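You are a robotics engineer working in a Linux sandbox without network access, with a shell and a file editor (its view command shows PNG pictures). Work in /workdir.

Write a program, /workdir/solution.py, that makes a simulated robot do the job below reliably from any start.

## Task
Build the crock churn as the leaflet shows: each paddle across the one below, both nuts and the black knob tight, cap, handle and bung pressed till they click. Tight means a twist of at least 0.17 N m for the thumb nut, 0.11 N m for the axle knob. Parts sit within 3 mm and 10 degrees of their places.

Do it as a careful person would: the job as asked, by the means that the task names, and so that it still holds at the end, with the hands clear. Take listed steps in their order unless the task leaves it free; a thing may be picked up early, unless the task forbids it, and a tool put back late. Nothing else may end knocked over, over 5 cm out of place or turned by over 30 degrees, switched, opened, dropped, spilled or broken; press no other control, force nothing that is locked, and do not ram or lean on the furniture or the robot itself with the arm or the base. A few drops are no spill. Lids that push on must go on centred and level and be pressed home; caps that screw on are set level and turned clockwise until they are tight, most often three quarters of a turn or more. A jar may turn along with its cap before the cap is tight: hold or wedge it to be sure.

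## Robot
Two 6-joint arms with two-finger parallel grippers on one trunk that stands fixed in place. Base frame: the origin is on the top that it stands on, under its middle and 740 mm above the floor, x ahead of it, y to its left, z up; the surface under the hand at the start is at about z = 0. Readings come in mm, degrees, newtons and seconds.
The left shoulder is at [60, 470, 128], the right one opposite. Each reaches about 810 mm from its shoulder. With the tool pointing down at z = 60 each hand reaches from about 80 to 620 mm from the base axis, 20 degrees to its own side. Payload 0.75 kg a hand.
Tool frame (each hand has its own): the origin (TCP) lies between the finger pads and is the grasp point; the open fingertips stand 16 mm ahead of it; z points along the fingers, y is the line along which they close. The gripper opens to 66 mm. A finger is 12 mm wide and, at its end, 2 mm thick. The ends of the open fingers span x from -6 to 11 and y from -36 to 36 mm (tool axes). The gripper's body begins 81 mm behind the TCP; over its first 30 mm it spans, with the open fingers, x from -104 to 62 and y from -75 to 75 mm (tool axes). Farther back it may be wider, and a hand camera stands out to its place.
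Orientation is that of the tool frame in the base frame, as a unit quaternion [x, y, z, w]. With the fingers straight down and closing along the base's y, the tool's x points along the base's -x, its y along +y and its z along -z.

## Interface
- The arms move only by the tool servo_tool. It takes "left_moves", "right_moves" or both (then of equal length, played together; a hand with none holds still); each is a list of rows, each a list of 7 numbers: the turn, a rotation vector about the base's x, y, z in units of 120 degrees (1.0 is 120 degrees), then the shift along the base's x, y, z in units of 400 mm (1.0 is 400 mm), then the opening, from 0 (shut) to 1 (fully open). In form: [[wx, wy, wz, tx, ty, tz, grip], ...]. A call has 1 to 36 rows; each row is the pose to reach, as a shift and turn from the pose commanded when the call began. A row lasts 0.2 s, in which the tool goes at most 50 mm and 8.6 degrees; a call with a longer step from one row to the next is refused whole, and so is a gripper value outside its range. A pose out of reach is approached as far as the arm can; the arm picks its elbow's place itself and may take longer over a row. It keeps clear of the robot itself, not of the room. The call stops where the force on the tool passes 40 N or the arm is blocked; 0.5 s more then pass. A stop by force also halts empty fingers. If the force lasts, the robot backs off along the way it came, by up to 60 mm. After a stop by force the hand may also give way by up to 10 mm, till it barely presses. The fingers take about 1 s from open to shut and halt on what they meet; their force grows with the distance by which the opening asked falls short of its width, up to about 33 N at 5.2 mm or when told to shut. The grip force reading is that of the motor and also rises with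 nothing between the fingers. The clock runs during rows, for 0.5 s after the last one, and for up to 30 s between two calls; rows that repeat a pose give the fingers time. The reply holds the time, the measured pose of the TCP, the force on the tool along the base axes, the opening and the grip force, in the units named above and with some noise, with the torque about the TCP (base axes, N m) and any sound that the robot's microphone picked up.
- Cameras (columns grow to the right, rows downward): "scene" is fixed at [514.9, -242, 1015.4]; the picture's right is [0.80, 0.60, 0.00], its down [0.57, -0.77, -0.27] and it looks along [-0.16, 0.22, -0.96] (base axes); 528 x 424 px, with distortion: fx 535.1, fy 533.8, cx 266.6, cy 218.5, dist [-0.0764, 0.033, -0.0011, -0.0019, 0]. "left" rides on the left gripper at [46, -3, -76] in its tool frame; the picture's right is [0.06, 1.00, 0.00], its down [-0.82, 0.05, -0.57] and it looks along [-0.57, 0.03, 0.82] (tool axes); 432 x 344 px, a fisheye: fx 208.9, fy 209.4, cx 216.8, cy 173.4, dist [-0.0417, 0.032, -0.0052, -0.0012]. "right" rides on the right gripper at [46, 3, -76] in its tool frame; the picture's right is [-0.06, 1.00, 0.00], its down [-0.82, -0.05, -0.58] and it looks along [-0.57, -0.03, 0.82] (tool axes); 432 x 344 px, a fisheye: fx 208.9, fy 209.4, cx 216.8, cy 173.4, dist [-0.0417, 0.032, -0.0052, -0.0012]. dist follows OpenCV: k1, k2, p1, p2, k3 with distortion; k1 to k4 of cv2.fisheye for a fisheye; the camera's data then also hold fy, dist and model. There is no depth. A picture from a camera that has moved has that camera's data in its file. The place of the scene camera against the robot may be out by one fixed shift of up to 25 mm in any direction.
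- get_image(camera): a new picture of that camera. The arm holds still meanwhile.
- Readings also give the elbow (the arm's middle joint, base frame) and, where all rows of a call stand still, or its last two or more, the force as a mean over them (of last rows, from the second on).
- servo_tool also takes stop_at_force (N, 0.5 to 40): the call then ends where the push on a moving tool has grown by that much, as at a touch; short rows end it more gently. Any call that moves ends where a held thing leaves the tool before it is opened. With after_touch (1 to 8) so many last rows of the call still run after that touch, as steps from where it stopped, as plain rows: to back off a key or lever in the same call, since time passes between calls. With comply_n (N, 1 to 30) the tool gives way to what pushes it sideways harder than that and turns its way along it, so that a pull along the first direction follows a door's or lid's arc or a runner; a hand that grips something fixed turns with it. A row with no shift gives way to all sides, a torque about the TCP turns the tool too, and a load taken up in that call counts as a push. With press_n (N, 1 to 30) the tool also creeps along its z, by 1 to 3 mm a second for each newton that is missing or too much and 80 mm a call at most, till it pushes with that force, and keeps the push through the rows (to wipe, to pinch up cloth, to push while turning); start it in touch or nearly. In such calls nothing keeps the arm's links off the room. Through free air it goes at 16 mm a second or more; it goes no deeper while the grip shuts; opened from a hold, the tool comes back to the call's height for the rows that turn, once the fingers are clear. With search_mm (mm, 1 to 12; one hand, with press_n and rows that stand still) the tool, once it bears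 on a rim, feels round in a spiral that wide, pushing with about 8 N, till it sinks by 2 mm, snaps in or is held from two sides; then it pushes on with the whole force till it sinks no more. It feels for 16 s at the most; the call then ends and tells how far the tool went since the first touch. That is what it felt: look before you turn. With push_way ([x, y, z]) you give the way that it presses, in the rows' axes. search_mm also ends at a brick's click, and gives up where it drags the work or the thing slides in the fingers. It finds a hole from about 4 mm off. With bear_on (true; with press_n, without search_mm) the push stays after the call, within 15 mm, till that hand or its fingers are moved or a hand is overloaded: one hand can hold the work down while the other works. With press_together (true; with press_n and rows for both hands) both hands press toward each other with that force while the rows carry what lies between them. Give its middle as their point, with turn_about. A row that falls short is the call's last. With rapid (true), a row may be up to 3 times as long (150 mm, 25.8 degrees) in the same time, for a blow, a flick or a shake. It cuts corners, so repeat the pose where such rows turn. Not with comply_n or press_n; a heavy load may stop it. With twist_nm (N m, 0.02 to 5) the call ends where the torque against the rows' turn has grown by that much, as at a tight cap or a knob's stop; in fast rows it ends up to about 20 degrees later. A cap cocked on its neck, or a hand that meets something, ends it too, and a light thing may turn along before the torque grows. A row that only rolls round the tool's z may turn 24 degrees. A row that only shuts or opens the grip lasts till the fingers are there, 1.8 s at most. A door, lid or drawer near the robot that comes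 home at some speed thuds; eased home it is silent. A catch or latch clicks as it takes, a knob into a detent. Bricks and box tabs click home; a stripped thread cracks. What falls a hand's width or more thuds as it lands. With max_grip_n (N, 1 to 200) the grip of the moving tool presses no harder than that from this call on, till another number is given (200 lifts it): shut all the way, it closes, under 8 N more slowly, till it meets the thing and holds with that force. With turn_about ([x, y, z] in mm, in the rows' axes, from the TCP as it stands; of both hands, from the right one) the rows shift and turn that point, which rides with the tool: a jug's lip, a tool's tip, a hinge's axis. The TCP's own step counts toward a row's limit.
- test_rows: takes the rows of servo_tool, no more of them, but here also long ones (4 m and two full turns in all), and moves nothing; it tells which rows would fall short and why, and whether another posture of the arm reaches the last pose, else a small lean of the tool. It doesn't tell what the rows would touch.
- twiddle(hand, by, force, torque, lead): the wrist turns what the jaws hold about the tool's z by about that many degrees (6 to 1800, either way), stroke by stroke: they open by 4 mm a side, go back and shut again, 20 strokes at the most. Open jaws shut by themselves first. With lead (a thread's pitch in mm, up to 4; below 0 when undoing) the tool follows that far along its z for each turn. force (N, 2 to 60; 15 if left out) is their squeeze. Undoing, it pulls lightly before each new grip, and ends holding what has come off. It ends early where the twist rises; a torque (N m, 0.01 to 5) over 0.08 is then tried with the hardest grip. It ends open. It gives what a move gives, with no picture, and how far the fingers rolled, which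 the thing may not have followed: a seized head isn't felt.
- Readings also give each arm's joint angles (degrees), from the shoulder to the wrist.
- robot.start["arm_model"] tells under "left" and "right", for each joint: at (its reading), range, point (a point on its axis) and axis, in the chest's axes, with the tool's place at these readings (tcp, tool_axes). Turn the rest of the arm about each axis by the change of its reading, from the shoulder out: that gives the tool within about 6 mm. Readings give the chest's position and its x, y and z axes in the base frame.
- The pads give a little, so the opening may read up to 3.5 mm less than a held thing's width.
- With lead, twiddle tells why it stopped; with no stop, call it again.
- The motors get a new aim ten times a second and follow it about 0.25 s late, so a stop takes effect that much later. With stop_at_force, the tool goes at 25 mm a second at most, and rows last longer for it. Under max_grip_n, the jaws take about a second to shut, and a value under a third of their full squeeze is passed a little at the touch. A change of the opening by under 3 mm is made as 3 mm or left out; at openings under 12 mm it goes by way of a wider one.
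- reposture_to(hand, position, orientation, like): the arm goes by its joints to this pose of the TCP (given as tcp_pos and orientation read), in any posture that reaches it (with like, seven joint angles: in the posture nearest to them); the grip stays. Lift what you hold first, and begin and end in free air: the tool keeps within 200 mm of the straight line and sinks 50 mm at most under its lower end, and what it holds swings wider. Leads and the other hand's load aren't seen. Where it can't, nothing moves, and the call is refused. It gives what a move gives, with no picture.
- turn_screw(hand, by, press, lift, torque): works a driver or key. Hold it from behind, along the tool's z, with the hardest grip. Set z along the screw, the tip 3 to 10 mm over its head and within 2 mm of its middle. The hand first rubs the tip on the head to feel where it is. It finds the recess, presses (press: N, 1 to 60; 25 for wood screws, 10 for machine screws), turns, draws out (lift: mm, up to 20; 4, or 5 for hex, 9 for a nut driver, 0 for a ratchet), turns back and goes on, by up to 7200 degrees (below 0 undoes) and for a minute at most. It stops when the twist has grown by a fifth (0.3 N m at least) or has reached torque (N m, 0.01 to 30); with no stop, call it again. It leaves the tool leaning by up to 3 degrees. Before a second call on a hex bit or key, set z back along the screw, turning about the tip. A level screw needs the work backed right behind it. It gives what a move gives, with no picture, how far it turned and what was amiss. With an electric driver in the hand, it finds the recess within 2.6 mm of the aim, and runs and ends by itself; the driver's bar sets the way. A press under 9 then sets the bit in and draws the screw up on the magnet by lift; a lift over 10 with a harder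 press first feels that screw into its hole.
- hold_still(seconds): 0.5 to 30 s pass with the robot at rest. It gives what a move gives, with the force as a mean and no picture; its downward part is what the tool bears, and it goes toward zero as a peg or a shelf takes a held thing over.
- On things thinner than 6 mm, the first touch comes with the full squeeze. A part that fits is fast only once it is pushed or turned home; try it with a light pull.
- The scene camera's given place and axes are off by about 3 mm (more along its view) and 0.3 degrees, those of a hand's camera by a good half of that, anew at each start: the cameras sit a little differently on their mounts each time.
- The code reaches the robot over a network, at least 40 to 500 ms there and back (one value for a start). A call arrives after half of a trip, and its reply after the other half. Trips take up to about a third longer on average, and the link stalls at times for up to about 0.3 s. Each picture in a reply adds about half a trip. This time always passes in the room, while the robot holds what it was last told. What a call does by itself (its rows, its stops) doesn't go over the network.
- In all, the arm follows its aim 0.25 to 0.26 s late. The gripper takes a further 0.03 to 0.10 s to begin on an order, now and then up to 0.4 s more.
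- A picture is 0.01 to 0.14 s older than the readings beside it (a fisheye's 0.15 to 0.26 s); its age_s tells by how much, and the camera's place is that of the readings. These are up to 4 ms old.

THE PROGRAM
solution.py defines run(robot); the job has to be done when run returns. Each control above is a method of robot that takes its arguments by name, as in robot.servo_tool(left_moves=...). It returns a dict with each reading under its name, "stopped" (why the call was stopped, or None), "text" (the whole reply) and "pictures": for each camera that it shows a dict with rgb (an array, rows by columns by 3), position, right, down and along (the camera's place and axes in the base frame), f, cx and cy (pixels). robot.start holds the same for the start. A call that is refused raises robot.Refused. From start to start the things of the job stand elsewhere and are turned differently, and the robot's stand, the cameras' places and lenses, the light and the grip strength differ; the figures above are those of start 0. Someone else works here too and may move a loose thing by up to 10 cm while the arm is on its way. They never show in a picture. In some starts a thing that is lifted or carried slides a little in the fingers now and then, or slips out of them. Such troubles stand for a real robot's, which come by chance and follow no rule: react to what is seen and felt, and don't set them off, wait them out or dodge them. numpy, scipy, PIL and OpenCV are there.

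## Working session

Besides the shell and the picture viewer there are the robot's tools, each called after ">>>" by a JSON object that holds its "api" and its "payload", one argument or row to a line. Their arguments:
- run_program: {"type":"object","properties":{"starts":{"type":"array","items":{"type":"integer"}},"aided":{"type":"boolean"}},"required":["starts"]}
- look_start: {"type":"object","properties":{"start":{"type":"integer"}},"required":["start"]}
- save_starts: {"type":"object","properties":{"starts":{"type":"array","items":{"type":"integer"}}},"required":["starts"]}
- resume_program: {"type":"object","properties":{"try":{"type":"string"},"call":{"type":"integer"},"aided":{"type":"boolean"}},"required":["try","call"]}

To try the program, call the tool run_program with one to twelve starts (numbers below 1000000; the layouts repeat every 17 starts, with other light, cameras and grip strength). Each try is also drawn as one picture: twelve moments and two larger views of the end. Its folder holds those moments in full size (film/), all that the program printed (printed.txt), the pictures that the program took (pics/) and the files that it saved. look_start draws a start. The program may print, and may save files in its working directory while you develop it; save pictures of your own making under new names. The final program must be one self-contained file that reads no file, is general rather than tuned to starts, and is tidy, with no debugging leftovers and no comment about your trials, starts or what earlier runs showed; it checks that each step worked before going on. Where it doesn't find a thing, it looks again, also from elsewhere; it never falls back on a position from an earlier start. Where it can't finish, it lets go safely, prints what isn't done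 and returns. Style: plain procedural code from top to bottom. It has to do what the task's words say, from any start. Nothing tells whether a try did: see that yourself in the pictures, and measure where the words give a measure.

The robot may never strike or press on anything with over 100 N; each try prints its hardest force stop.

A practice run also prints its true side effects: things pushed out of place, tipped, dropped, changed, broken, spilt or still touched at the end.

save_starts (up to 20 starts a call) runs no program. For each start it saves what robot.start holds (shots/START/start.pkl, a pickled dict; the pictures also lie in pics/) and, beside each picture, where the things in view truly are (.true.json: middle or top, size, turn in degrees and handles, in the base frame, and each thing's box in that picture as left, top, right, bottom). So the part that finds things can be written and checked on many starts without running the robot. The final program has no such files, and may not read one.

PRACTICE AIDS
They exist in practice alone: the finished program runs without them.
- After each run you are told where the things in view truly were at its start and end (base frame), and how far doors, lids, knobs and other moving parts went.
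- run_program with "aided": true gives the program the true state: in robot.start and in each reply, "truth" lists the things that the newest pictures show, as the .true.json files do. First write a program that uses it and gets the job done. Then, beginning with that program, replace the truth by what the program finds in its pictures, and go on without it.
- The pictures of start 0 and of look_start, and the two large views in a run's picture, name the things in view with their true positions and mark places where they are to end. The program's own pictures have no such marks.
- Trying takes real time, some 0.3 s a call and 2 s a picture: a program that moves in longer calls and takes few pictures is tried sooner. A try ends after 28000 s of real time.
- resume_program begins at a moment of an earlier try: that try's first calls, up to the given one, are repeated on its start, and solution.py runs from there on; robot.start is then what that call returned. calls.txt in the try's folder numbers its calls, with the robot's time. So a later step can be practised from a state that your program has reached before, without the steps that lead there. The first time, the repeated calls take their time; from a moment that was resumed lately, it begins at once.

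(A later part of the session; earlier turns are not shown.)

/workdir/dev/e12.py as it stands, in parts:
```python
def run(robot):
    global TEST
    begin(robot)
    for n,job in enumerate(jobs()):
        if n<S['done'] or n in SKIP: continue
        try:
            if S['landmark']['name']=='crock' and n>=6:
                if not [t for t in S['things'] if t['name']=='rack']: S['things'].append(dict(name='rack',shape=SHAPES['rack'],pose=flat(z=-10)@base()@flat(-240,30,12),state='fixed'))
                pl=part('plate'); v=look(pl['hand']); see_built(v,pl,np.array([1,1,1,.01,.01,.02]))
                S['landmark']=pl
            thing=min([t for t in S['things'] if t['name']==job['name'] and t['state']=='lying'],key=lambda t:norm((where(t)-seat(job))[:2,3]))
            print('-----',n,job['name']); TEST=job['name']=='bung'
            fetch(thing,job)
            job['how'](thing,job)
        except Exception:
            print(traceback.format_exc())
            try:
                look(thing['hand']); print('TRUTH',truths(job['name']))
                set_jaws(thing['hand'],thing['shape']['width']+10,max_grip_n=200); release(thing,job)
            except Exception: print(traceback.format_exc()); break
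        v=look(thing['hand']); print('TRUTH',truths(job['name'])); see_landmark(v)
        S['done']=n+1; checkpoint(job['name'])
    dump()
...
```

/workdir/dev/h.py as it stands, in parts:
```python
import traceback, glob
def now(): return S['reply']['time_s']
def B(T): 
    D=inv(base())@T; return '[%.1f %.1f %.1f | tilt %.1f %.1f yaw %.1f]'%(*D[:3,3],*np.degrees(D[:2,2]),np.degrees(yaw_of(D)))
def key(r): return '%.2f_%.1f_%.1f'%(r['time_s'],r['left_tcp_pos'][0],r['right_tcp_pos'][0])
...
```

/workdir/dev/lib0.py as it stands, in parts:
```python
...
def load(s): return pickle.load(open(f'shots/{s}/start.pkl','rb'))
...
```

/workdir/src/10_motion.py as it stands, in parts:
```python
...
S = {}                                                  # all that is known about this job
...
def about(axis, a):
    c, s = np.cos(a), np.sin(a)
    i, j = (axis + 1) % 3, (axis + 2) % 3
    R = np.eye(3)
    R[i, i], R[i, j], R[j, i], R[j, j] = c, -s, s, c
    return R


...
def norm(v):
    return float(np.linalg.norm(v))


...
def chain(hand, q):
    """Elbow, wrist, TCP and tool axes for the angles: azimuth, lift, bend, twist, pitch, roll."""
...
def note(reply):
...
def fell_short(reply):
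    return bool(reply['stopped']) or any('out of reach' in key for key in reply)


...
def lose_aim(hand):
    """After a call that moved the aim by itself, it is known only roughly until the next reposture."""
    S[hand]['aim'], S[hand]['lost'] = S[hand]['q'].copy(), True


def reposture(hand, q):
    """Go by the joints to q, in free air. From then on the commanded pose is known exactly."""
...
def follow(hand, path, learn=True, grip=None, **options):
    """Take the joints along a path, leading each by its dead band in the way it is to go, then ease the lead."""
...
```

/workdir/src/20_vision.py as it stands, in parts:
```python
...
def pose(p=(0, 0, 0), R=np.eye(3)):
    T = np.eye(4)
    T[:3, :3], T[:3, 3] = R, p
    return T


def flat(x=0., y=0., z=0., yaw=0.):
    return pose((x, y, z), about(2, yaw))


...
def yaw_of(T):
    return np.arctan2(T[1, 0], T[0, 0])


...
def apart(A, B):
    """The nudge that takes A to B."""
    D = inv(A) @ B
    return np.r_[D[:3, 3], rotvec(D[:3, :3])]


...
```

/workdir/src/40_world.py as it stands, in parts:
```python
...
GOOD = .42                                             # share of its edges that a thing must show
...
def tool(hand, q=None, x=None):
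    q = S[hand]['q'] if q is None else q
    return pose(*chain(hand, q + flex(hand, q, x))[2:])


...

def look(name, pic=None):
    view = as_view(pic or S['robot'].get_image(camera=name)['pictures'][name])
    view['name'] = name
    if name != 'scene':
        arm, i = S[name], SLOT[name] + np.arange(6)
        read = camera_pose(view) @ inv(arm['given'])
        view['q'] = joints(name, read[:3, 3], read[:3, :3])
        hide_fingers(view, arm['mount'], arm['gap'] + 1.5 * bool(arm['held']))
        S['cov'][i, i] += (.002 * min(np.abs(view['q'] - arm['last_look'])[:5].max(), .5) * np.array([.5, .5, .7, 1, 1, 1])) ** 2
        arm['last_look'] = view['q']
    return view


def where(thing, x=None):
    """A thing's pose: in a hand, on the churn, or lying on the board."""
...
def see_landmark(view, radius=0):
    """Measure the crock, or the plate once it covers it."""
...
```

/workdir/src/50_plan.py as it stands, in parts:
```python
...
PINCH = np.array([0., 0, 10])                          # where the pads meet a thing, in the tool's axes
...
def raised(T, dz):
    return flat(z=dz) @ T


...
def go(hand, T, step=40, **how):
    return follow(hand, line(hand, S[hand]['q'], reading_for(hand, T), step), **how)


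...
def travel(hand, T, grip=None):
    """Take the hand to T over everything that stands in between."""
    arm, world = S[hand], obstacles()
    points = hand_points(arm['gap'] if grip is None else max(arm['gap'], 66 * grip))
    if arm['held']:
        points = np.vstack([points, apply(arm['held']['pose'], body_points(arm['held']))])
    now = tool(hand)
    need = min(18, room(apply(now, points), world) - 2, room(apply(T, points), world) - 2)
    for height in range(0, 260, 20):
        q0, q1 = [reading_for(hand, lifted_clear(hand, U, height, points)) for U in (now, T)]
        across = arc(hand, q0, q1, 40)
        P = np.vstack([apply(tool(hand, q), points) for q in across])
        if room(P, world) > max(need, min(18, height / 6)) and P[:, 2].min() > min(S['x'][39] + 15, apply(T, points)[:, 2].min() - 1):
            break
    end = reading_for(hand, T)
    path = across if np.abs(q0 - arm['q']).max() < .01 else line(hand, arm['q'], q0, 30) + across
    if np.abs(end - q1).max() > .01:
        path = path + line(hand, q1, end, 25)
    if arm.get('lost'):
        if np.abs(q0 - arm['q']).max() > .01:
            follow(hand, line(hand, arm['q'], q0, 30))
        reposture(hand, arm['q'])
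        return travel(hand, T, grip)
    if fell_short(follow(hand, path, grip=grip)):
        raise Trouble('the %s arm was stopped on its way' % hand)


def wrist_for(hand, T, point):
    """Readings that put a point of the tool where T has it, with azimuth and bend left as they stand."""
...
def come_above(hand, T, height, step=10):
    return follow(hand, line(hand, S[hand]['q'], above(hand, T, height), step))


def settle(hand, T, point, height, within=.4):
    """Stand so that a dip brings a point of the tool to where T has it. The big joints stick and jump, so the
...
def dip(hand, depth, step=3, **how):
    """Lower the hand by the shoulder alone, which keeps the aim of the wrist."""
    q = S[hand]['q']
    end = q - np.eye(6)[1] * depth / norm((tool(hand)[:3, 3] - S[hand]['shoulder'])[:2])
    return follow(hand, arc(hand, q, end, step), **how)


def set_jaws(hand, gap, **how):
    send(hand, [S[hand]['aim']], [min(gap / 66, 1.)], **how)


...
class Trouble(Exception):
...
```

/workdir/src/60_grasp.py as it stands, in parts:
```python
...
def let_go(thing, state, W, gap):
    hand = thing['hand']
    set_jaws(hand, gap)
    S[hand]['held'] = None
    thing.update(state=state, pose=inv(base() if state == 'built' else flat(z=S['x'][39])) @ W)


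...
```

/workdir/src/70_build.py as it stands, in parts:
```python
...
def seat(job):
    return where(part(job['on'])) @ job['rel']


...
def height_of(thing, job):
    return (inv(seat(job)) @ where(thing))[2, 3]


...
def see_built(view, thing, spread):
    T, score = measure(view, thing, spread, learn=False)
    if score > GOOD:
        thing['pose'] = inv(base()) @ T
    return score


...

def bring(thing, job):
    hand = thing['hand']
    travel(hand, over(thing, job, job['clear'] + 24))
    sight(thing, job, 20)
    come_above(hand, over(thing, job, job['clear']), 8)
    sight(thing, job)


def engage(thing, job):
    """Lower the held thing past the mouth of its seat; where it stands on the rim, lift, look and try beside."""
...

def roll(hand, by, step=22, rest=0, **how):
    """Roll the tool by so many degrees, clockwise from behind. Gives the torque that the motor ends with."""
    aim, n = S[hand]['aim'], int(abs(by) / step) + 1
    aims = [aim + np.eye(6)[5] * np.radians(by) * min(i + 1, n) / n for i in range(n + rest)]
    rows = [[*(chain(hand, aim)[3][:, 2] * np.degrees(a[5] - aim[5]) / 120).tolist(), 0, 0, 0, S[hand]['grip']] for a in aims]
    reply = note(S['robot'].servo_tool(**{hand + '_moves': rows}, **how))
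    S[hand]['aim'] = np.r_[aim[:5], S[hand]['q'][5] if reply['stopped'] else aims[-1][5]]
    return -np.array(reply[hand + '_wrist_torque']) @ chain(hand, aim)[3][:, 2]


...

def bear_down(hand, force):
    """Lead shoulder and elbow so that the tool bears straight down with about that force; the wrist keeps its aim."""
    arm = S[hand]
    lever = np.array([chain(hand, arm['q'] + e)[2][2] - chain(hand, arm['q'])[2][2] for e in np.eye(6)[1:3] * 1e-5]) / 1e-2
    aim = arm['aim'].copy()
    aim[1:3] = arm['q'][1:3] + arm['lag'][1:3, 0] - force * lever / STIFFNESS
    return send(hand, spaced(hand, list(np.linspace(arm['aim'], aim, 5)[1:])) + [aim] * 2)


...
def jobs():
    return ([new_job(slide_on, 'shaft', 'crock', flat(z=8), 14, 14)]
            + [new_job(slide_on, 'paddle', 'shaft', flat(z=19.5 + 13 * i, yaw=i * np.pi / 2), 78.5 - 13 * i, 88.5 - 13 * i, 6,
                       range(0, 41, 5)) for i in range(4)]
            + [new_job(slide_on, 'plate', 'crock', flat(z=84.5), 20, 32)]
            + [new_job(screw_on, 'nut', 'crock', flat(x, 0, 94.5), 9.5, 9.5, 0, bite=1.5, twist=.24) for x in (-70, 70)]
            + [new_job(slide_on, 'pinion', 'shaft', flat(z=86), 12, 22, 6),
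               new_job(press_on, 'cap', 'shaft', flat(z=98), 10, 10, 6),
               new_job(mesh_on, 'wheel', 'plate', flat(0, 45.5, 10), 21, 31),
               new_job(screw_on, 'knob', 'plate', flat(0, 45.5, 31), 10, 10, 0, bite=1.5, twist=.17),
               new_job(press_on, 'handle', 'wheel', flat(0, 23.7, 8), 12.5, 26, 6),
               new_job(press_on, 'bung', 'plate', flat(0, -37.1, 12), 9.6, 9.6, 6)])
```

>>> {"api": "resume_program", "payload": {
  "try": "010_start1",
  "call": 227,
  "aided": true
}}

```text
start 1: the program ran to its end; ended at 781 s after 257 calls; force stops 0; side effects: none; picture: runs/016_start1/film.png
truly, at the start (base frame, mm): churn crock middle [322.0, -60.0, 62.0], turned 135.0 degrees; dasher shaft middle [184.0, 7.0, 64.0], turned 135.0 degrees; churn paddle middle [598.0, -216.0, 17.0], turned 135.0 degrees; churn paddle middle [509.0, -127.0, 17.0], turned 135.0 degrees; churn paddle middle [641.0, -172.0, 17.0], turned 135.0 degrees; churn paddle middle [553.0, -83.0, 17.0], turned 135.0 degrees; gear plate middle [470.0, -251.0, 42.0], turned 135.0 degrees; brass pinion middle [269.0, 92.0, 16.0], turned 135.0 degrees; crank wheel middle [110.0, 110.0, 21.0], turned 135.0 degrees; thumb nut middle [318.0, 141.0, 16.0], turned 135.0 degrees; thumb nut middle [274.0, 185.0, 16.0], turned 135.0 degrees; shaft cap middle [225.0, 136.0, 17.0], turned 135.0 degrees; axle knob middle [230.0, 230.0, 16.0], turned 135.0 degrees; crank handle middle [187.0, 272.0, 35.0], turned 135.0 degrees; cork bung middle [159.0, 202.0, 21.0], turned 135.0 degrees; crock churn leaflet middle [162.0, -227.0, 133.0], turned 136.0 degrees
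truly, at the end (base frame, mm): churn crock middle [320.0, -70.0, 62.0], turned 127.0 degrees; dasher shaft middle [320.0, -70.0, 72.0], turned 124.0 degrees; gear plate middle [319.0, -70.0, 115.0], turned 128.0 degrees; brass pinion middle [156.0, 38.0, 16.0], turned 43.0 degrees; crank wheel middle [110.0, 110.0, 21.0], turned 135.0 degrees; thumb nut middle [362.0, -126.0, 111.0], turned 31.0 degrees; thumb nut middle [274.0, 185.0, 16.0], turned 135.0 degrees; shaft cap middle [160.0, 36.0, 29.0], turned 107.0 degrees; axle knob middle [230.0, 230.0, 16.0], turned 135.0 degrees; crank handle middle [187.0, 272.0, 35.0], turned 135.0 degrees; cork bung middle [159.0, 202.0, 21.0], turned 135.0 degrees; crock churn board middle [350.0, -32.0, 13.0], turned 135.0 degrees; crock churn leaflet middle [162.0, -227.0, 133.0], turned 136.0 degrees
2.6, 8.2, 19.6] [189.4 39.5 13.8 | tilt 1.5 -1.0 yaw -30.1] 
 740.7 #233 set_jaws 31.5 -> 31.1 
 742.9 #234 go left miss [0.3 3.6 0.3] F [1.4, -3.8, -1.8]  
 748.1 #236 travel left miss [-1.4 -2.4  5. ]
 755.1 #238 travel right miss [  6.2 -16.9  -2.8]
 755.1 #239 see_lying cap False 0.65 [189.4 39.5 0.0 | tilt 0.0 0.0 yaw -30.1]
Traceback (most recent call last):
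  File "solution.py", line 1297, in run
    fetch(thing,job)
    ~~~~~^^^^^^^^^^^
  File "solution.py", line 991, in fetch
    take_up(thing, way)
    ~~~~~~~^^^^^^^^^^^^
  File "solution.py", line 923, in take_up
    raise Trouble('the %s is not where it was' % thing['name'])
<run_path>.Trouble: the cap is not where it was

TRUTH cap [180.9  64. ] yaw -20 tilt 0 z [12. 26.]
 756.5 #241 set_jaws 27.5 -> 27.4 
 757.3 #242 set_jaws 25.5 -> 24.4 
 759.3 #243 go left miss [ 0.8 -1.8 -3.5] F [-0.4, -0.6, -1.8]  
TRUTH cap [180.9  64. ] yaw -20 tilt 0 z [12. 26.]
 759.3 #244 see_landmark 0.00 [322.8 -59.9 135.    9.8]
== CHECKPOINT cap call 245 t 760.4
----- 10 wheel
 762.1 #246 travel left miss [-1.   0.1 -0.8]
 764.5 #247 travel right miss [  6.9 -15.1  -0.6]
 764.5 #248 see_lying wheel True 0.65 [270.3 28.8 0.0 | tilt 0.0 0.0 yaw -0.0]
 766.6 #249 come_above dq [-1.44  2.78  5.36  1.58 -1.28 -0.22]
 766.6 #250 see_lying wheel True 0.69 [270.0 28.9 0.0 | tilt 0.0 0.0 yaw -0.3]
 777.8 #255 settle 6.27 askew [ 4.8  0.8 -0.5]
 779.9 #256 dip 16.3 -> tool [276.0 30.2 52.8 | tilt 9.3 -6.5 yaw 104.3] F [-0.4, -10.6, -3.3] 
 781.3 #257 set_jaws 0.0 -> 0.0 
Traceback (most recent call last):
  File "solution.py", line 1297, in run
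    fetch(thing,job)
    ~~~~~^^^^^^^^^^^
  File "solution.py", line 991, in fetch
    take_up(thing, way)
    ~~~~~~~^^^^^^^^^^^^
  File "solution.py", line 933, in take_up
    raise Trouble('the fingers missed the %s' % thing['name'])
<run_path>.Trouble: the fingers missed the wheel

Traceback (most recent call last):
  File "solution.py", line 1297, in run
    fetch(thing,job)
    ~~~~~^^^^^^^^^^^
  File "solution.py", line 991, in fetch
    take_up(thing, way)
    ~~~~~~~^^^^^^^^^^^^
  File "solution.py", line 933, in take_up
    raise Trouble('the fingers missed the %s' % thing['name'])
<run_path>.Trouble: the fingers missed the wheel

During handling of the above exception, another exception occurred:

Traceback (most recent call last):
  File "solution.py", line 1302, in run
    look(thing['hand']); print('TRUTH',truths(job['name']))
         ~~~~~^^^^^^^^
KeyError: 'hand'
```

```bash
cd /workdir && grep -v "^ *File\|~~\|\^\^" runs/016_start1/printed.txt | sed -n '24,175p' | grep -v "roll by -\|see_landmark\|set_jaws" | cut -c1-190
```

```text
 422.9 #33 settle 0.35 askew [ 0.2 -0.3 -0. ]
 425.1 #34 dip 19.1 -> tool [183.8 43.1 16.3 | tilt -0.0 0.3 yaw 134.3] F [0.1, 3.3, -0.1] 
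 428.4 #36 go right miss [-0.2 -1.3  1.4] F [1.4, 6.2, -2.4] [183.8 41.8 33.1 | tilt -0.2 0.7 yaw -45.6] 
 428.4 #37 see_held nut 0.79 [-0.15  0.12 17.7 ] rot [ -1.4  -0.4 180. ] gap 23.8
 432.5 #38 travel right miss [-1.7 -1.3 -2.6]
 432.5 #39 see_held nut 0.61 [-0.2   0.13 17.65] rot [ -1.8  -0.5 180. ] gap 23.8
 434.3 #40 come_above dq [ 0.02  0.2  -0.37 -0.22  0.05 -0.02]
 434.3 #41 see_held nut 0.69 [-0.02  0.1  17.46] rot [ -1.   -0.6 180. ] gap 23.8
 436.4 #42 settle 0.24 askew [-0.1 -0.9 -0. ]
 439.2 #43 dip 18.7 -> [-70.5 0.3 100.5 | tilt 0.2 -1.5 yaw -89.8] F [-7.2, -6.4, -0.1] 
 442.9 #47 see_built nut 0.71 [-70.3 0.2 101.7 | tilt -0.1 -0.5 yaw -0.0]
 444.5 #48 go right miss [-0.1 -2.9  4.5] F [4.8, 5.4, -0.1]  
 446.1 #49 come_above dq [-0.25  0.06 -0.22 -0.11 -0.41 -0.31]
 455.9 #54 settle 0.64 askew [-0.5  0.4  0. ]
 458.2 #55 dip 12.6 -> tool [-70.4 0.9 111.8 | tilt 0.4 0.8 yaw -104.0] F [-2.1, -3.3, -0.4] 
 458.2 #55 straddle tool [-70.4 0.9 111.8 | tilt 0.4 0.8 yaw -104.0] TRUTH nut [-70.    0.7] yaw -90 tilt 0 z [101. 113.]; nut [ 207.2  crock [322. -60.] 135
 462.8 #57 roll by 109 roll -50.6 Tz 0.12 gap 22.6 gf 9.6 tool [-69.8 -0.9 111.7 | tilt 0.6 0.2 yaw 147.5] 
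 464.3 #58 roll by 109 roll 58.3 Tz 0.14 gap 22.6 gf 9.9 tool [-71.6 1.1 111.9 | tilt 0.1 0.8 yaw 38.7] 
 465.5 #59 roll by 61 roll 119.3 Tz 0.19 gap 22.6 gf 9.2 tool [-71.9 1.8 111.6 | tilt 0.1 1.0 yaw -22.3] 
 470.8 #64 see_built nut 0.76 [-70.5 1.3 100.6 | tilt -0.2 -0.4 yaw -0.0]
 472.5 #65 go right miss [-0.1  0.6  0.2] F [2.1, 1.7, -1.0]  
 473.9 #66 come_above dq [-0.16  0.02  0.32  0.03 -0.39 -0.17]
 483.7 #71 settle 1.19 askew [-0.3  0.5 -0. ]
 486.0 #72 dip 13.0 -> tool [-70.2 3.1 112.0 | tilt 0.4 1.0 yaw -103.7] F [-3.7, -4.3, -0.9] 
 486.0 #72 straddle tool [-70.2 3.1 112.0 | tilt 0.4 1.0 yaw -103.7] TRUTH nut [-70.   -0.5] yaw 1 tilt 0 z [100. 112.]; nut [ 209.6 -1 crock [321. -61.] 134
 490.2 #74 roll by 109 roll -50.7 Tz 0.13 gap 22.6 gf 10.2 tool [-69.8 1.2 111.9 | tilt 0.2 0.5 yaw 147.8] 
 491.8 #75 roll by 109 roll 58.0 Tz 0.16 gap 22.6 gf 9.9 tool [-72.1 1.3 111.6 | tilt 0.2 0.6 yaw 38.9] 
 493.0 #76 roll by 61 roll 119.0 Tz 0.14 gap 22.6 gf 9.3 tool [-72.1 2.7 111.6 | tilt 0.2 0.9 yaw -22.1] 
 498.4 #81 see_built nut 0.75 [-70.4 1.4 100.0 | tilt -0.4 -0.6 yaw -0.0]
 500.1 #82 go right miss [ 1.6 -3.9  2.9] F [7.1, 7.1, 2.0]  
 501.4 #83 come_above dq [-0.07  0.1   0.06  0.02 -0.43  0.15]
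 507.3 #86 settle 0.16 askew [-0.2  0.3  0. ]
 509.7 #87 dip 12.7 -> tool [-69.8 1.8 113.6 | tilt 0.3 0.5 yaw -103.4] F [-3.8, -4.0, -2.4] 
 509.7 #87 straddle tool [-69.8 1.8 113.6 | tilt 0.3 0.5 yaw -103.4] TRUTH nut [-70.   -0.3] yaw 93 tilt 0 z [100. 112.]; nut [ 212.  - crock [321. -61.] 133
 514.2 #89 roll by 109 roll -50.9 Tz 0.15 gap 22.7 gf 9.5 tool [-71.5 1.9 113.4 | tilt 0.2 0.6 yaw 147.9] 
 515.7 #90 roll by 109 roll 57.5 Tz 0.16 gap 22.6 gf 9.7 tool [-70.8 1.8 113.1 | tilt 0.4 0.5 yaw 39.6] 
 517.1 #91 roll by 61 roll 119.6 Tz 0.18 gap 22.6 gf 9.8 tool [-70.5 1.3 113.1 | tilt 0.3 0.4 yaw -22.4] 
 522.3 #96 see_built nut 0.77 [-71.0 2.0 99.1 | tilt -0.6 -0.6 yaw -0.0]
 522.3 #96 straddle tool [-70.8 1.4 113.3 | tilt 0.3 0.5 yaw -103.4] TRUTH nut [-70.   -0.3] yaw -179 tilt 0 z [ 99. 111.]; nut [ 212.  crock [321. -61.] 133
 526.8 #98 roll by 109 roll -51.7 Tz 0.15 gap 22.6 gf 9.6 tool [-71.8 1.6 113.3 | tilt 0.1 0.5 yaw 148.8] 
 528.3 #99 roll by 109 roll 57.2 Tz 0.16 gap 22.6 gf 9.8 tool [-70.3 1.8 113.0 | tilt 0.4 0.6 yaw 39.8] 
 529.6 #100 roll by 62 roll 119.4 Tz 0.15 gap 22.6 gf 9.6 tool [-70.3 0.7 112.6 | tilt 0.3 0.3 yaw -22.3] 
 534.9 #105 see_built nut 0.78 [-71.0 1.2 98.5 | tilt -0.8 -0.8 yaw -0.0]
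 536.6 #106 straddle tool [-70.7 2.3 113.8 | tilt 0.2 0.8 yaw -102.9] TRUTH nut [-70.7   0.2] yaw -89 tilt 0 z [ 98. 110.]; nut [ 209.6  crock [321. -61.] 134
 540.4 #108 roll by 109 roll -51.6 Tz 0.19 gap 22.7 gf 9.4 tool [-69.6 1.3 113.5 | tilt 0.2 0.6 yaw 148.9] 
 542.0 #109 roll by 109 roll 57.2 Tz 0.17 gap 22.8 gf 9.2 tool [-73.2 2.6 112.9 | tilt 0.1 1.0 yaw 39.7] 
 543.2 #110 roll by 62 roll 119.2 Tz 0.16 gap 22.8 gf 9.2 tool [-74.0 3.8 113.0 | tilt 0.0 1.4 yaw -22.3] 
 548.5 #115 see_built nut 0.76 [-72.4 3.2 97.9 | tilt -0.8 -0.6 yaw -0.0]
 550.2 #116 go right miss [ 1.2 -2.9  2.5] F [4.0, 4.5, -0.1]  
 551.5 #117 come_above dq [ 0.01 -0.31 -0.94 -0.04  0.49  0.26]
 561.4 #122 settle 0.99 askew [ 0.1  0.5 -0. ]
 563.5 #123 dip 11.5 -> tool [-72.9 4.5 113.6 | tilt 0.0 0.8 yaw -104.1] F [-3.7, -1.4, -0.7] 
 563.5 #123 straddle tool [-72.9 4.5 113.6 | tilt 0.0 0.8 yaw -104.1] TRUTH nut [-70.8   0.4] yaw 2 tilt 0 z [ 97. 109.]; nut [ 212.7 -1 crock [321. -62.] 133
 567.9 #125 roll by 109 roll -50.7 Tz 0.14 gap 22.7 gf 9.5 tool [-71.7 3.5 113.1 | tilt 0.1 0.4 yaw 147.8] 
 569.6 #126 roll by 109 roll 58.4 Tz 0.15 gap 22.7 gf 9.6 tool [-72.4 4.2 113.0 | tilt 0.1 0.8 yaw 38.6] 
 570.8 #127 roll by 61 roll 119.2 Tz 0.14 gap 22.7 gf 10.1 tool [-72.5 4.5 112.9 | tilt 0.1 0.8 yaw -22.2] 
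 576.1 #132 see_built nut 0.76 [-71.4 4.4 97.2 | tilt -0.8 -0.8 yaw -0.0]
 577.7 #133 straddle tool [-72.4 4.0 113.1 | tilt 0.3 0.6 yaw -103.3] TRUTH nut [-70.1  -0.1] yaw 92 tilt 0 z [ 97. 109.]; nut [ 215.7 - crock [321. -63.] 132
 582.2 #135 roll by 109 roll -51.8 Tz 0.17 gap 22.7 gf 9.7 tool [-72.5 4.4 113.1 | tilt 0.6 0.9 yaw 148.5] 
 583.8 #136 roll by 109 roll 57.2 Tz 0.13 gap 22.7 gf 9.9 tool [-72.3 4.4 112.8 | tilt 0.5 0.8 yaw 39.6] 
 585.0 #137 roll by 62 roll 119.3 Tz 0.15 gap 22.7 gf 9.8 tool [-72.3 4.3 112.7 | tilt 0.6 0.9 yaw -22.6] 
 590.4 #142 see_built nut 0.77 [-71.4 4.3 96.5 | tilt -1.0 -0.8 yaw -0.0]
 592.1 #143 straddle tool [-72.0 4.4 113.1 | tilt 0.6 0.9 yaw -103.4] TRUTH nut [-70.1  -0.1] yaw -177 tilt 0 z [ 96. 108.]; nut [ 215.7 crock [321. -63.] 132
 596.4 #145 roll by 109 roll -52.1 Tz 0.16 gap 22.7 gf 9.8 tool [-72.1 4.2 113.2 | tilt 0.9 1.0 yaw 148.7] 
 597.9 #146 roll by 109 roll 57.1 Tz 0.14 gap 22.7 gf 9.8 tool [-72.2 4.4 113.0 | tilt 0.7 1.0 yaw 39.6] 
 599.1 #147 roll by 62 roll 118.9 Tz 0.22 gap 22.7 gf 10.0 tool [-72.2 4.4 113.0 | tilt 0.8 1.1 yaw -22.3] 
 604.6 #152 see_built nut 0.77 [-71.9 3.7 95.5 | tilt -0.8 -1.2 yaw -0.0]
 604.6 #152 straddle tool [-71.5 3.0 113.2 | tilt 0.9 0.7 yaw -103.8] TRUTH nut [-70.1  -0.1] yaw -87 tilt 0 z [ 95. 107.]; nut [ 215.7  crock [321. -63.] 132
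 610.0 #154 roll by 109 roll -51.5 Tz 0.01 gap 10.2 gf 17.7 tool [-86.4 6.3 113.2 | tilt -0.2 1.6 yaw 147.0] ['stopped in row 5 (right hand): the held thing left the tool; the commanded pose
 612.1 #156 roll by 4 roll -48.2 Tz 0.15 gap 9.2 gf 19.3 tool [-86.5 6.9 113.3 | tilt -0.2 1.7 yaw 143.6] 
 613.5 #157 roll by 4 roll -43.8 Tz 0.01 gap 0.0 gf 13.6 tool [-86.6 9.5 113.8 | tilt -0.2 2.3 yaw 139.4] ['stopped in row 3 (right hand): the held thing left the tool; the commanded pose is
 614.8 #158 roll by 4 roll -40.5 Tz 0.16 gap 0.0 gf 14.1 tool [-86.2 9.6 113.8 | tilt 0.1 2.5 yaw 135.9] 
 616.2 #159 roll by 4 roll -36.6 Tz 0.16 gap 0.0 gf 14.2 tool [-86.3 9.6 113.8 | tilt 0.0 2.4 yaw 132.0] 
 617.5 #160 roll by 4 roll -32.9 Tz 0.15 gap 0.0 gf 13.8 tool [-86.3 9.7 113.8 | tilt 0.2 2.5 yaw 128.2] 
 618.9 #161 roll by 4 roll -29.0 Tz 0.16 gap 0.0 gf 14.0 tool [-86.4 9.8 113.8 | tilt 0.3 2.6 yaw 124.2] 
 622.7 #165 see_built nut 0.00 [-71.9 3.7 95.5 | tilt -0.8 -1.2 yaw -0.0]
Traceback (most recent call last):
<run_path>.Trouble: the nut is not on its thread

TRUTH nut [-70.4   0.4] yaw -97 tilt 0 z [ 95. 107.]; nut [ 226.2 -122.7] yaw 6 tilt 0 z [ 0. 12.]
 626.4 #169 go right miss [15.9  7.   2.1] F [4.4, 4.5, 0.3]  
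TRUTH nut [-70.    0.2] yaw -96 tilt 0 z [ 95. 107.]; nut [ 231.3 -116.7] yaw 8 tilt 0 z [ 0. 12.]
== CHECKPOINT nut call 171 t 627.6
----- 8 pinion
```

View /workdir/runs/016_start1/film.png

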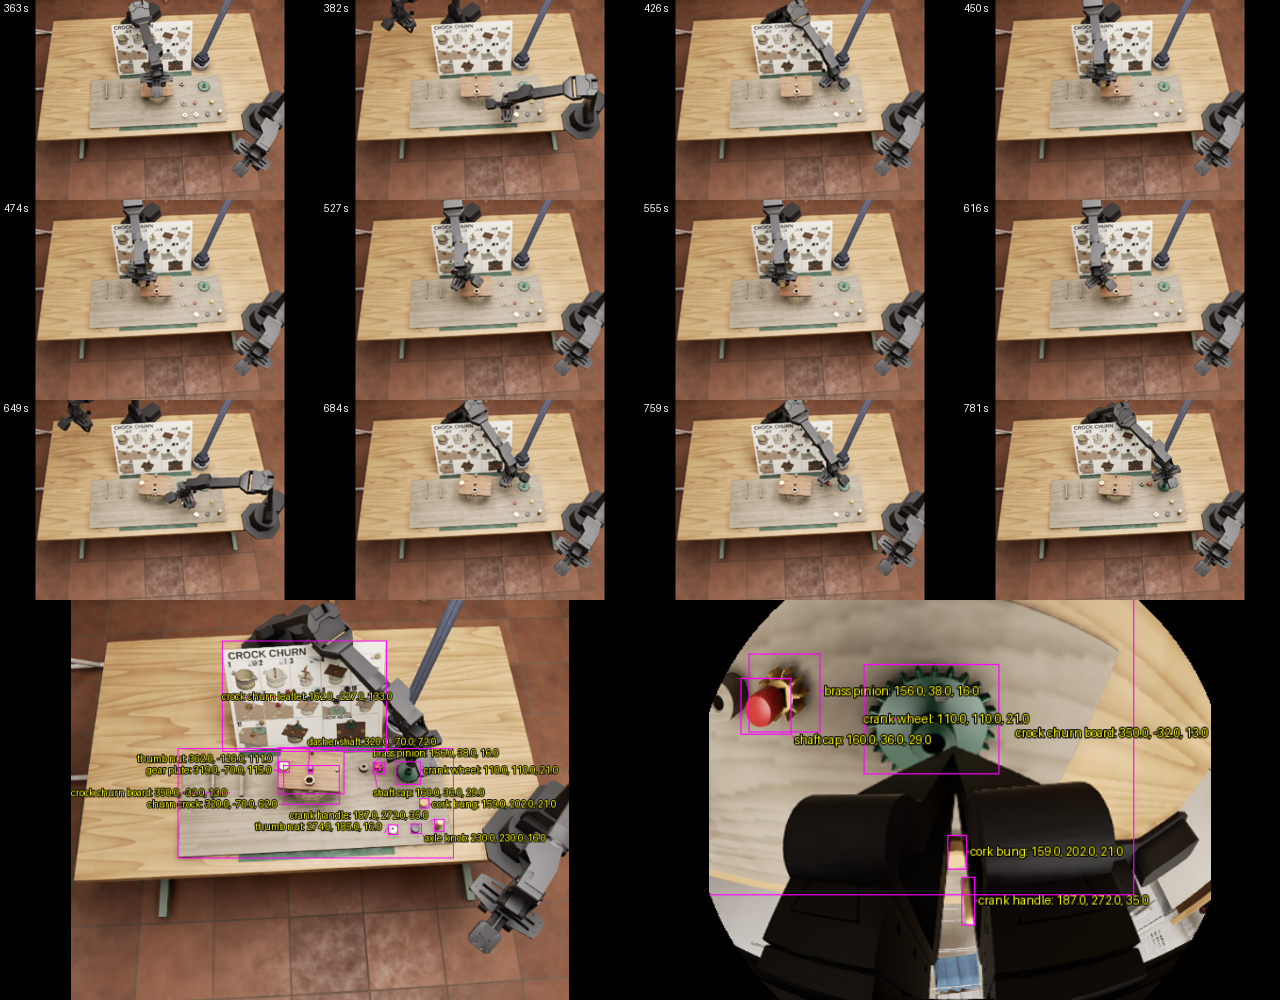

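```bash
cd /workdir && python - <<'E'
import pickle
L=pickle.load(open('/workdir/runs/016_start1/log.pkl','rb'))
print(L[154][2]['stopped']); print(L[154][2]['text'][:400])
s=open('src/70_build.py').read()
a=s.index('def roll(hand'); b=s.index('def bear_down')
s=s[:a]+'''def roll(hand, by, step=22):
    """Roll the tool by so many degrees, clockwise from behind. Gives the torque that its motor ends with."""
    arm, n = S[hand], int(abs(by) / step) + 1
    axis = chain(hand, arm['aim'])[3][:, 2]
    rows = [[*(axis * by / 120 * (i + 1) / n).tolist(), 0, 0, 0, arm['grip']] for i in range(n)]
    reply = note(S['robot'].servo_tool(**{hand + '_moves': rows}))
    arm['aim'] = arm['aim'] + np.eye(6)[5] * np.radians(by)
    if fell_short(reply):
        lose_aim(hand)
    return -np.array(reply[hand + '_wrist_torque']) @ axis


def wind_back(hand):
    """Roll the open fingers back as far as they go. Gives what the wrist's own friction reads on the way."""
    by = -155 - np.degrees(S[hand]['aim'][5])
    n = int(abs(by) / 109) + 1
    return [-roll(hand, by / n) for _ in range(n) if by < -10]


def straddle(thing, job):
    """Set the open fingers evenly round a part that sits on its thread."""
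    hand = thing['hand']
    if S[hand].get('lost'):
        go(hand, raised(tool(hand), 35), 9)
        reposture(hand, S[hand]['q'])
    loosen(1.5)
    view = look(hand)
    see_landmark(view)
    if see_built(view, thing, np.array([1.5, 1.5, 1.5, .02, .02, .01])) < GOOD:
        raise Trouble('the %s is not on its thread' % thing['name'])
    T = pose(np.r_[where(thing)[:2, 3], seat(job)[2, 3] + 20.5], about(2, yaw_of(tool(hand))) @ about(0, np.pi))
    off = apart(tool(hand), T)
    if norm(off[:2]) > 4 or abs(off[2]) > 3.2 or norm(off[3:]) > np.radians(2.2):
        go(hand, raised(tool(hand), max(18 - off[2], 1)), 9, learn=False)
        come_above(hand, T, 10)
        settle(hand, T, PINCH, 10, .6)
        dip(hand, (tool(hand) - T)[2, 3], learn=False)
    if norm(apart(tool(hand), T)[:2]) > .9:
        follow(hand, [S[hand]['q'] + (wrist_for(hand, T, PINCH) - S[hand]['q']) * (0, 0, 0, 1, 1, 0)] * 2, learn=False)


def spin(hand, friction):
    """One quick stroke with a light grip; false if it met resistance."""
    set_jaws(hand, 0, max_grip_n=11)
    gap = S[hand]['gap']
    for _ in range(4):
        if roll(hand, 76) - friction > .13 or abs(S[hand]['gap'] - gap + .7) > 1.6 or S[hand].get('lost'):
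            return False
    return True


def tighten(hand, twist, friction):
    """One stroke in small steps with a firm grip; true once the twist is reached."""
    set_jaws(hand, 0, max_grip_n=22)
    felt, hard = [0, 0], 0
    while S[hand]['aim'][5] < 2.6 and not S[hand].get('lost') and hard < 12:
        felt.append(roll(hand, 3 if felt[-1] > .075 else 11) - friction)
        hard += felt[-1] > .1
        if min(felt[-2:]) > twist or felt[-1] > twist + .07:
            return True
    return False


def screw_on(thing, job):
    hand, gap = thing['hand'], thing['shape']['width'] + 12
    bring(thing, job)
    engage(thing, job)
    let_go(thing, 'built', seat(job) @ flat(z=height_of(thing, job)), gap)
    friction, free, tight = [], True, False
    for _ in range(16):
        friction += wind_back(hand)
        straddle(thing, job)
        if free and height_of(thing, job) > 2:
            free = spin(hand, np.median(friction or [.14]))
        else:
            free, tight = True, tighten(hand, job['twist'], np.median(friction))
        set_jaws(hand, gap, max_grip_n=200)
        if tight:
            break
    go(hand, raised(tool(hand), 30), 10, learn=False)
    if not tight:
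        raise Trouble('the %s does not get tight' % thing['name'])


'''+s[b:]
s=s.replace("flat(x, 0, 94.5), 9.5, 9.5, 0, bite=1.5, twist=.24)","flat(x, 0, 95), 9, 9, 0, bite=1.5, twist=.22)").replace("twist=.17","twist=.16")
s=s.replace("def bring(thing, job):\n    hand = thing['hand']\n","def bring(thing, job):\n    hand = thing['hand']\n    loosen(1.5)\n")
open('src/70_build.py','w').write(s)
w=open('src/40_world.py').read()
w=w.replace("def look(name",'''def loosen(mm):
    """The crock stands loose: allow for its having been pushed so far."""
    S['cov'][range(36, 39), range(36, 39)] += np.square([mm, mm, mm / 70])


def look(name''')
open('src/40_world.py','w').write(w)
p=open('src/50_plan.py').read()
p=p.replace("""        raise Trouble('the %s arm was stopped on its way' % hand)
""","""        raise Trouble('the %s arm was stopped on its way' % hand)
    if norm((tool(hand) - T)[:3, 3]) > 14:
        reposture(hand, end)
""")
open('src/50_plan.py','w').write(p)
h=open('dev/h.py').read()
h=h.replace("import traceback, glob\n","import traceback, glob\n_out=open('trace.txt','w',buffering=1); _print=print\ndef print(*a,**k): _print(*a,**k,file=_out)\n")
open('dev/h.py','w').write(h)
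E
sed -i 's/^SKIP=.*/SKIP=()/' dev/e12.py; sed -i "s/            except Exception: print(traceback.format_exc()); break/            except Exception: print(traceback.format_exc()); dump(); return/" dev/e12.py; ./mk e12
```

```text
stopped in row 5 (right hand): the held thing left the tool; the commanded pose is now the measured one
time_s: 610.0
left_tcp_pos: [366.2, 493.1, 248.2]
left_orientation: [-0.002, 1.0, -0.009, 0.004]
left_wrist_force: [-0.1, 0.2, 0.6]
left_wrist_torque: [0.02, 0.02, -0.01]
left_finger_gap: 38.8
left_grip_force: 0.0
left_joint angles: [-5.0, -10.1, 0.0, 97.5, 1.1, 92.3, -4.7]
left_elbow: [65.9, 470.9, 433.9]
right_tcp_pos: [378.3, -126.9, 122.8]
right_orientation: [0.763, -0.647, 0.01, 0.014]
right_
```

>>> {"api": "run_program", "payload": {
  "starts": [0,1,2],
  "aided": true
}}

```text
start 0: the program ran to its end; ended at 1679 s after 1053 calls; force stops 0; side effects: none; picture: runs/017_start0/film.png
truly, at the start (base frame, mm): churn crock middle [290.0, 31.0, 62.0], turned 46.0 degrees; dasher shaft middle [355.0, 170.0, 64.0], turned 46.0 degrees; churn paddle middle [139.0, -247.0, 17.0], turned 46.0 degrees; churn paddle middle [226.0, -158.0, 17.0], turned 46.0 degrees; churn paddle middle [183.0, -290.0, 17.0], turned 46.0 degrees; churn paddle middle [270.0, -201.0, 17.0], turned 46.0 degrees; gear plate middle [101.0, -121.0, 42.0], turned 46.0 degrees; brass pinion middle [441.0, 86.0, 16.0], turned 46.0 degrees; crank wheel middle [456.0, 246.0, 21.0], turned 46.0 degrees; thumb nut middle [491.0, 38.0, 16.0], turned 46.0 degrees; thumb nut middle [535.0, 82.0, 16.0], turned 46.0 degrees; shaft cap middle [484.0, 131.0, 17.0], turned 46.0 degrees; axle knob middle [578.0, 127.0, 16.0], turned 46.0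 degrees; crank handle middle [620.0, 171.0, 35.0], turned 46.0 degrees; cork bung middle [549.0, 198.0, 21.0], turned 46.0 degrees; crock churn leaflet middle [169.0, 226.0, 133.0], turned 45.0 degrees
truly, at the end (base frame, mm): churn crock middle [277.0, 27.0, 62.0], turned 50.0 degrees; dasher shaft middle [277.0, 28.0, 72.0], turned 50.0 degrees; churn paddle middle [277.0, 28.0, 83.0], turned 139.0 degrees; gear plate middle [277.0, 28.0, 115.0], turned 50.0 degrees; brass pinion middle [273.0, -6.0, 111.0], turned -62.0 degrees; crank wheel middle [242.0, 57.0, 116.0], turned 49.0 degrees; thumb nut middle [232.0, -26.0, 111.0], turned 74.0 degrees; thumb nut middle [322.0, 81.0, 111.0], turned 26.0 degrees; shaft cap middle [251.0, 3.0, 114.0], turned -134.0 degrees; axle knob middle [261.0, 22.0, 120.0], turned 40.0 degrees; crank handle middle [224.0, 72.0, 138.0], turned 23.0 degrees; cork bung middle [306.0, 4.0, 127.0], turned 29.0 degrees; crock churn board middle [318.0, 2.0, 13.0], turned 46.0 degrees; crock churn leaflet middle [169.0, 226.0, 133.0], turned 45.0 degrees

start 1: the program ran to its end; ended at 194 s after 115 calls; force stops 0; side effects: none; picture: runs/017_start1/film.png
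truly, at the start (base frame, mm): churn crock middle [322.0, -60.0, 62.0], turned 135.0 degrees; dasher shaft middle [184.0, 7.0, 64.0], turned 135.0 degrees; churn paddle middle [598.0, -216.0, 17.0], turned 135.0 degrees; churn paddle middle [509.0, -127.0, 17.0], turned 135.0 degrees; churn paddle middle [641.0, -172.0, 17.0], turned 135.0 degrees; churn paddle middle [553.0, -83.0, 17.0], turned 135.0 degrees; gear plate middle [470.0, -251.0, 42.0], turned 135.0 degrees; brass pinion middle [269.0, 92.0, 16.0], turned 135.0 degrees; crank wheel middle [110.0, 110.0, 21.0], turned 135.0 degrees; thumb nut middle [318.0, 141.0, 16.0], turned 135.0 degrees; thumb nut middle [274.0, 185.0, 16.0], turned 135.0 degrees; shaft cap middle [225.0, 136.0, 17.0], turned 135.0 degrees; axle knob middle [230.0, 230.0, 16.0], turned 135.0 degrees; crank handle middle [187.0, 272.0, 35.0], turned 135.0 degrees; cork bung middle [159.0, 202.0, 21.0], turned 135.0 degrees; crock churn leaflet middle [162.0, -227.0, 133.0], turned 136.0 degrees
truly, at the end (base frame, mm): churn crock middle [322.0, -60.0, 62.0], turned 135.0 degrees; dasher shaft middle [322.0, -57.0, 72.0], turned 127.0 degrees; churn paddle middle [533.0, -152.0, 17.0], turned 136.0 degrees; churn paddle middle [322.0, -58.0, 44.0], turned -55.0 degrees; churn paddle middle [641.0, -172.0, 17.0], turned 135.0 degrees; churn paddle middle [322.0, -57.0, 57.0], turned -143.0 degrees; gear plate middle [470.0, -251.0, 42.0], turned 135.0 degrees; brass pinion middle [269.0, 92.0, 16.0], turned 135.0 degrees; crank wheel middle [110.0, 110.0, 21.0], turned 135.0 degrees; thumb nut middle [318.0, 142.0, 16.0], turned 135.0 degrees; thumb nut middle [274.0, 185.0, 16.0], turned 135.0 degrees; shaft cap middle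 [225.0, 136.0, 17.0], turned 135.0 degrees; axle knob middle [230.0, 230.0, 16.0], turned 135.0 degrees; crank handle middle [187.0, 272.0, 35.0], turned 135.0 degrees; cork bung middle [159.0, 202.0, 21.0], turned 135.0 degrees; crock churn board middle [350.0, -32.0, 13.0], turned 135.0 degrees

start 2: the program ran to its end; ended at 973 s after 586 calls; force stops 0; side effects: crock churn leaflet is still touched; picture: runs/017_start2/film.png
truly, at the start (base frame, mm): churn crock middle [319.0, -62.0, 62.0], turned 134.0 degrees; dasher shaft middle [182.0, 7.0, 64.0], turned 134.0 degrees; churn paddle middle [593.0, -221.0, 17.0], turned 134.0 degrees; churn paddle middle [506.0, -132.0, 17.0], turned 134.0 degrees; churn paddle middle [637.0, -178.0, 17.0], turned 134.0 degrees; churn paddle middle [550.0, -88.0, 17.0], turned 134.0 degrees; gear plate middle [465.0, -255.0, 42.0], turned 134.0 degrees; brass pinion middle [268.0, 91.0, 16.0], turned 134.0 degrees; crank wheel middle [110.0, 111.0, 21.0], turned 134.0 degrees; thumb nut middle [319.0, 140.0, 16.0], turned 134.0 degrees; thumb nut middle [275.0, 184.0, 16.0], turned 134.0 degrees; shaft cap middle [225.0, 135.0, 17.0], turned 134.0 degrees; axle knob middle [232.0, 229.0, 16.0], turned 134.0 degrees; crank handle middle [190.0, 272.0, 35.0], turned 134.0 degrees; cork bung middle [160.0, 202.0, 21.0], turned 134.0 degrees; crock churn leaflet middle [172.0, -234.0, 133.0], turned 135.0 degrees
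truly, at the end (base frame, mm): churn crock middle [319.0, -62.0, 62.0], turned 134.0 degrees; dasher shaft middle [319.0, -62.0, 72.0], turned 129.0 degrees; churn paddle middle [319.0, -62.0, 70.0], turned -53.0 degrees; churn paddle middle [320.0, -62.0, 44.0], turned -51.0 degrees; churn paddle middle [319.0, -62.0, 83.0], turned -141.0 degrees; churn paddle middle [319.0, -62.0, 57.0], turned -141.0 degrees; gear plate middle [424.0, 5.0, 75.0], turned -132.0 degrees; brass pinion middle [319.0, -62.0, 95.0], turned -51.0 degrees; crank wheel middle [110.0, 111.0, 21.0], turned 134.0 degrees; thumb nut middle [367.0, -113.0, 111.0], turned 45.0 degrees; shaft cap middle [319.0, -62.0, 125.0], turned 89.0 degrees; axle knob middle [232.0, 230.0, 16.0], turned 134.0 degrees; crank handle middle [190.0, 273.0, 35.0], turned 134.0 degrees; cork bung middle [160.0, 202.0, 21.0], turned 134.0 degrees; crock churn board middle [348.0, -34.0, 13.0], turned 134.0 degrees; crock churn leaflet middle [164.0, -231.0, 133.0], turned 135.0 degrees
```

```bash
cd /workdir && cat > show <<'E'
#!/bin/sh
# show RUN FROM TO : compact trace
grep -v "^ *File\|~~\|\^\^\|Traceback\|^    \|^$\|CHECKPOINT" runs/$1/trace.txt | awk -v a="$2" -v b="$3" '{t=$1+0; if(t>0) T=t; if(T>=a && T<=b) print}' | cut -c1-${4:-170}
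E
chmod +x show; for r in 0 1 2; do echo == $r; grep -n -e "-----" -e "Trouble:" -e "Error" runs/017_start$r/trace.txt | cut -c1-100 | tr '\n' ';'; done; echo; ./show 017_start1 120 200
```

```text
== 0
1:----- 0 shaft;26:----- 1 paddle;53:----- 2 paddle;93:----- 3 paddle;119:----- 4 paddle;180:----- 5 plate;207:----- 6 nut;403:----- 7 nut;617:----- 8 pinion;700:<run_path>.Trouble: the pinion does not go on;709:----- 9 cap;792:<run_path>.Trouble: the cap does not go on;801:----- 10 wheel;826:----- 11 knob;913:<run_path>.Trouble: the knob does not go on;922:----- 12 handle;968:----- 13 bung;1041:<run_path>.Trouble: the bung does not go on;== 1
1:----- 0 shaft;26:----- 1 paddle;66:----- 2 paddle;106:----- 3 paddle;118:<run_path>.Trouble: the paddle is not where it was;129:<run_path>.Trouble: the paddle is not where it was;137:KeyError: 'hand';== 2
1:----- 0 shaft;26:----- 1 paddle;66:----- 2 paddle;106:----- 3 paddle;146:----- 4 paddle;207:----- 5 plate;231:<run_path>.Trouble: the right arm was stopped on its way;241:----- 6 nut;242:travel ? TypeError('<lambda>() takes 3 positional arguments but 4 were given');433:----- 7 nut;468:<run_path>.Trouble: the nut is not on its thread;477:----- 8 pinion;518:----- 9 cap;570:----- 10 wheel;587:<run_path>.Trouble: the fingers missed the wheel;598:<run_path>.Trouble: the fingers missed the wheel;606:KeyError: 'hand';
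 120.4 #71 go right miss [ 2.3 -3.  -1.8] F [5.7, 7.5, -0.7]  
TRUTH paddle [-305.5  -84.9] yaw 0 tilt 0 z [ 0. 13.]; paddle [ 0.7 -0.7] yaw 176 tilt 4 z [25. 43.]; paddle [-304.8 -146.4] yaw 0 tilt 0 z [ 0. 13.]; paddle [-179.6 -147
 120.4 #72 see_landmark 0.67 [321.  -61.1 133.7   9.4]
----- 2 paddle
 128.3 #75 travel right miss [-1.9  0.5  1. ]
 128.3 #76 see_lying paddle True 0.85 [-178.3 -150.7 0.0 | tilt 0.0 0.0 yaw -0.6]
 130.6 #77 come_above dq [ 0.05 -0.29 -0.62  0.25  0.13  0.03]
 130.6 #78 see_lying paddle True 0.75 [-179.1 -150.4 0.0 | tilt 0.0 0.0 yaw -0.9]
 132.7 #79 settle 0.46 askew [-0.2 -0.3  0.1]
 134.7 #80 dip 14.8 -> tool [-176.6 -145.4 19.7 | tilt -17.4 -28.5 yaw 59.3] F [-2.7, -3.1, 1.8] 
 136.0 #81 set_jaws 0.0 -> 22.7 
 138.0 #82 go right miss [-0.   1.  -6.7] F [8.1, 6.3, -2.6] [-179.0 -149.1 23.5 | tilt -0.1 -0.1 yaw 26.2] 
 138.0 #83 see_held paddle 0.63 [ 7.3   0.22 20.95] rot [32.9  1.3 42.8] gap 22.7
 141.9 #84 travel right miss [ 5.4 -0.4  5.2]
 143.9 #85 go right miss [0.5 1.6 2. ] F [0.6, -1.6, 0.7] [-287.8 26.1 28.1 | tilt 0.0 0.4 yaw 45.9] 
 146.1 #86 go right miss [ 1.1 -0.1  2.4] F [-3.2, -1.6, 1.2] [-287.2 24.4 21.4 | tilt 0.2 0.1 yaw 46.1] 
 147.1 #87 set_jaws 38.0 -> 37.6 
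 149.2 #88 go right miss [ 2.3  3.2 -2.4] F [-0.2, -0.3, -2.7]  
 152.6 #89 travel right miss [ 0.4 -0.6 -1.9]
 152.6 #90 see_lying paddle True 0.70 [-287.4 25.9 22.0 | tilt 0.0 0.0 yaw 47.0]
 154.3 #91 come_above dq [ 0.04 -0.07 -0.19 -0.06  0.04  0.06]
 154.3 #92 see_lying paddle True 0.71 [-287.4 26.3 22.0 | tilt 0.0 0.0 yaw 47.0]
 162.3 #96 settle 0.30 askew [-0.3  0.1  0. ]
 164.2 #97 dip 14.8 -> tool [-286.8 27.0 40.3 | tilt 0.0 0.4 yaw 32.2] F [-4.0, -0.7, -0.6] 
 165.2 #98 set_jaws 0.0 -> 22.4 
 167.2 #99 go right miss [ 0.4  1.1 -1.2] F [-2.6, -0.3, -1.4] [-287.8 27.0 50.4 | tilt 0.1 0.1 yaw 47.1] 
 167.2 #100 see_held paddle 0.58 [-1.23 -1.64 17.82] rot [ -2.6  -8.  -14.6] gap 22.4
 170.6 #101 travel right miss [-2.   1.3  1.2]
 170.6 #102 see_held paddle 0.62 [-0.87 -1.75 17.35] rot [ -2.1  -8.8 -14.7] gap 22.4
 170.6 #102 see_landmark 0.78 [320.9 -60.8 134.1   9.5]
 170.6 #102 see_built shaft 0.35 [0.6 -0.1 8.0 | tilt 0.8 -0.6 yaw -3.2]
 172.4 #103 come_above dq [ 0.21  0.01  0.42 -0.03 -0.29  0.09]
 172.4 #104 see_held paddle 0.61 [-0.75 -1.75 17.02] rot [ -1.9  -8.9 -14.5] gap 22.4
 172.4 #104 see_landmark 0.77 [321.2 -60.7 134.2   9.5]
 172.4 #104 see_built shaft 0.50 [0.8 -0.1 8.0 | tilt 1.5 0.1 yaw -4.4]
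 179.0 #107 settle 0.26 askew [-0.2 -0.  -0. ]
 181.9 #108 dip 23.6 -> [3.3 0.6 100.7 | tilt 1.7 -0.6 yaw 85.5] F [-2.7, -4.7, 2.2] 
 185.7 #109 go right miss [-1.7 -2.6  0.8] F [1.2, -0.3, 2.5] [1.6 -2.0 46.3 | tilt 1.7 -0.3 yaw 85.3] 
 186.7 #110 set_jaws 32.0 -> 32.4 
 189.6 #111 go right miss [ 1.2 -3.2 -0.2] F [5.3, 8.0, -0.3]  
TRUTH paddle [-305.5  -84.9] yaw 0 tilt 0 z [ 0. 13.]; paddle [ 1.4 -1.4] yaw 170 tilt 4 z [25. 44.]; paddle [-304.8 -146.4] yaw 0 tilt 0 z [ 0. 13.]; paddle [ 2.1 -2.1] 
 189.6 #112 see_landmark 0.82 [321.1 -60.8 134.1   9.3]
----- 3 paddle
 194.3 #114 travel right miss [2.4 1.  0.2]
 194.3 #115 see_lying paddle False 0.00 [-304.2 -90.6 0.0 | tilt 0.0 0.0 yaw 0.9]
<run_path>.Trouble: the paddle is not where it was
<run_path>.Trouble: the paddle is not where it was
During handling of the above exception, another exception occurred:
KeyError: 'hand'
```

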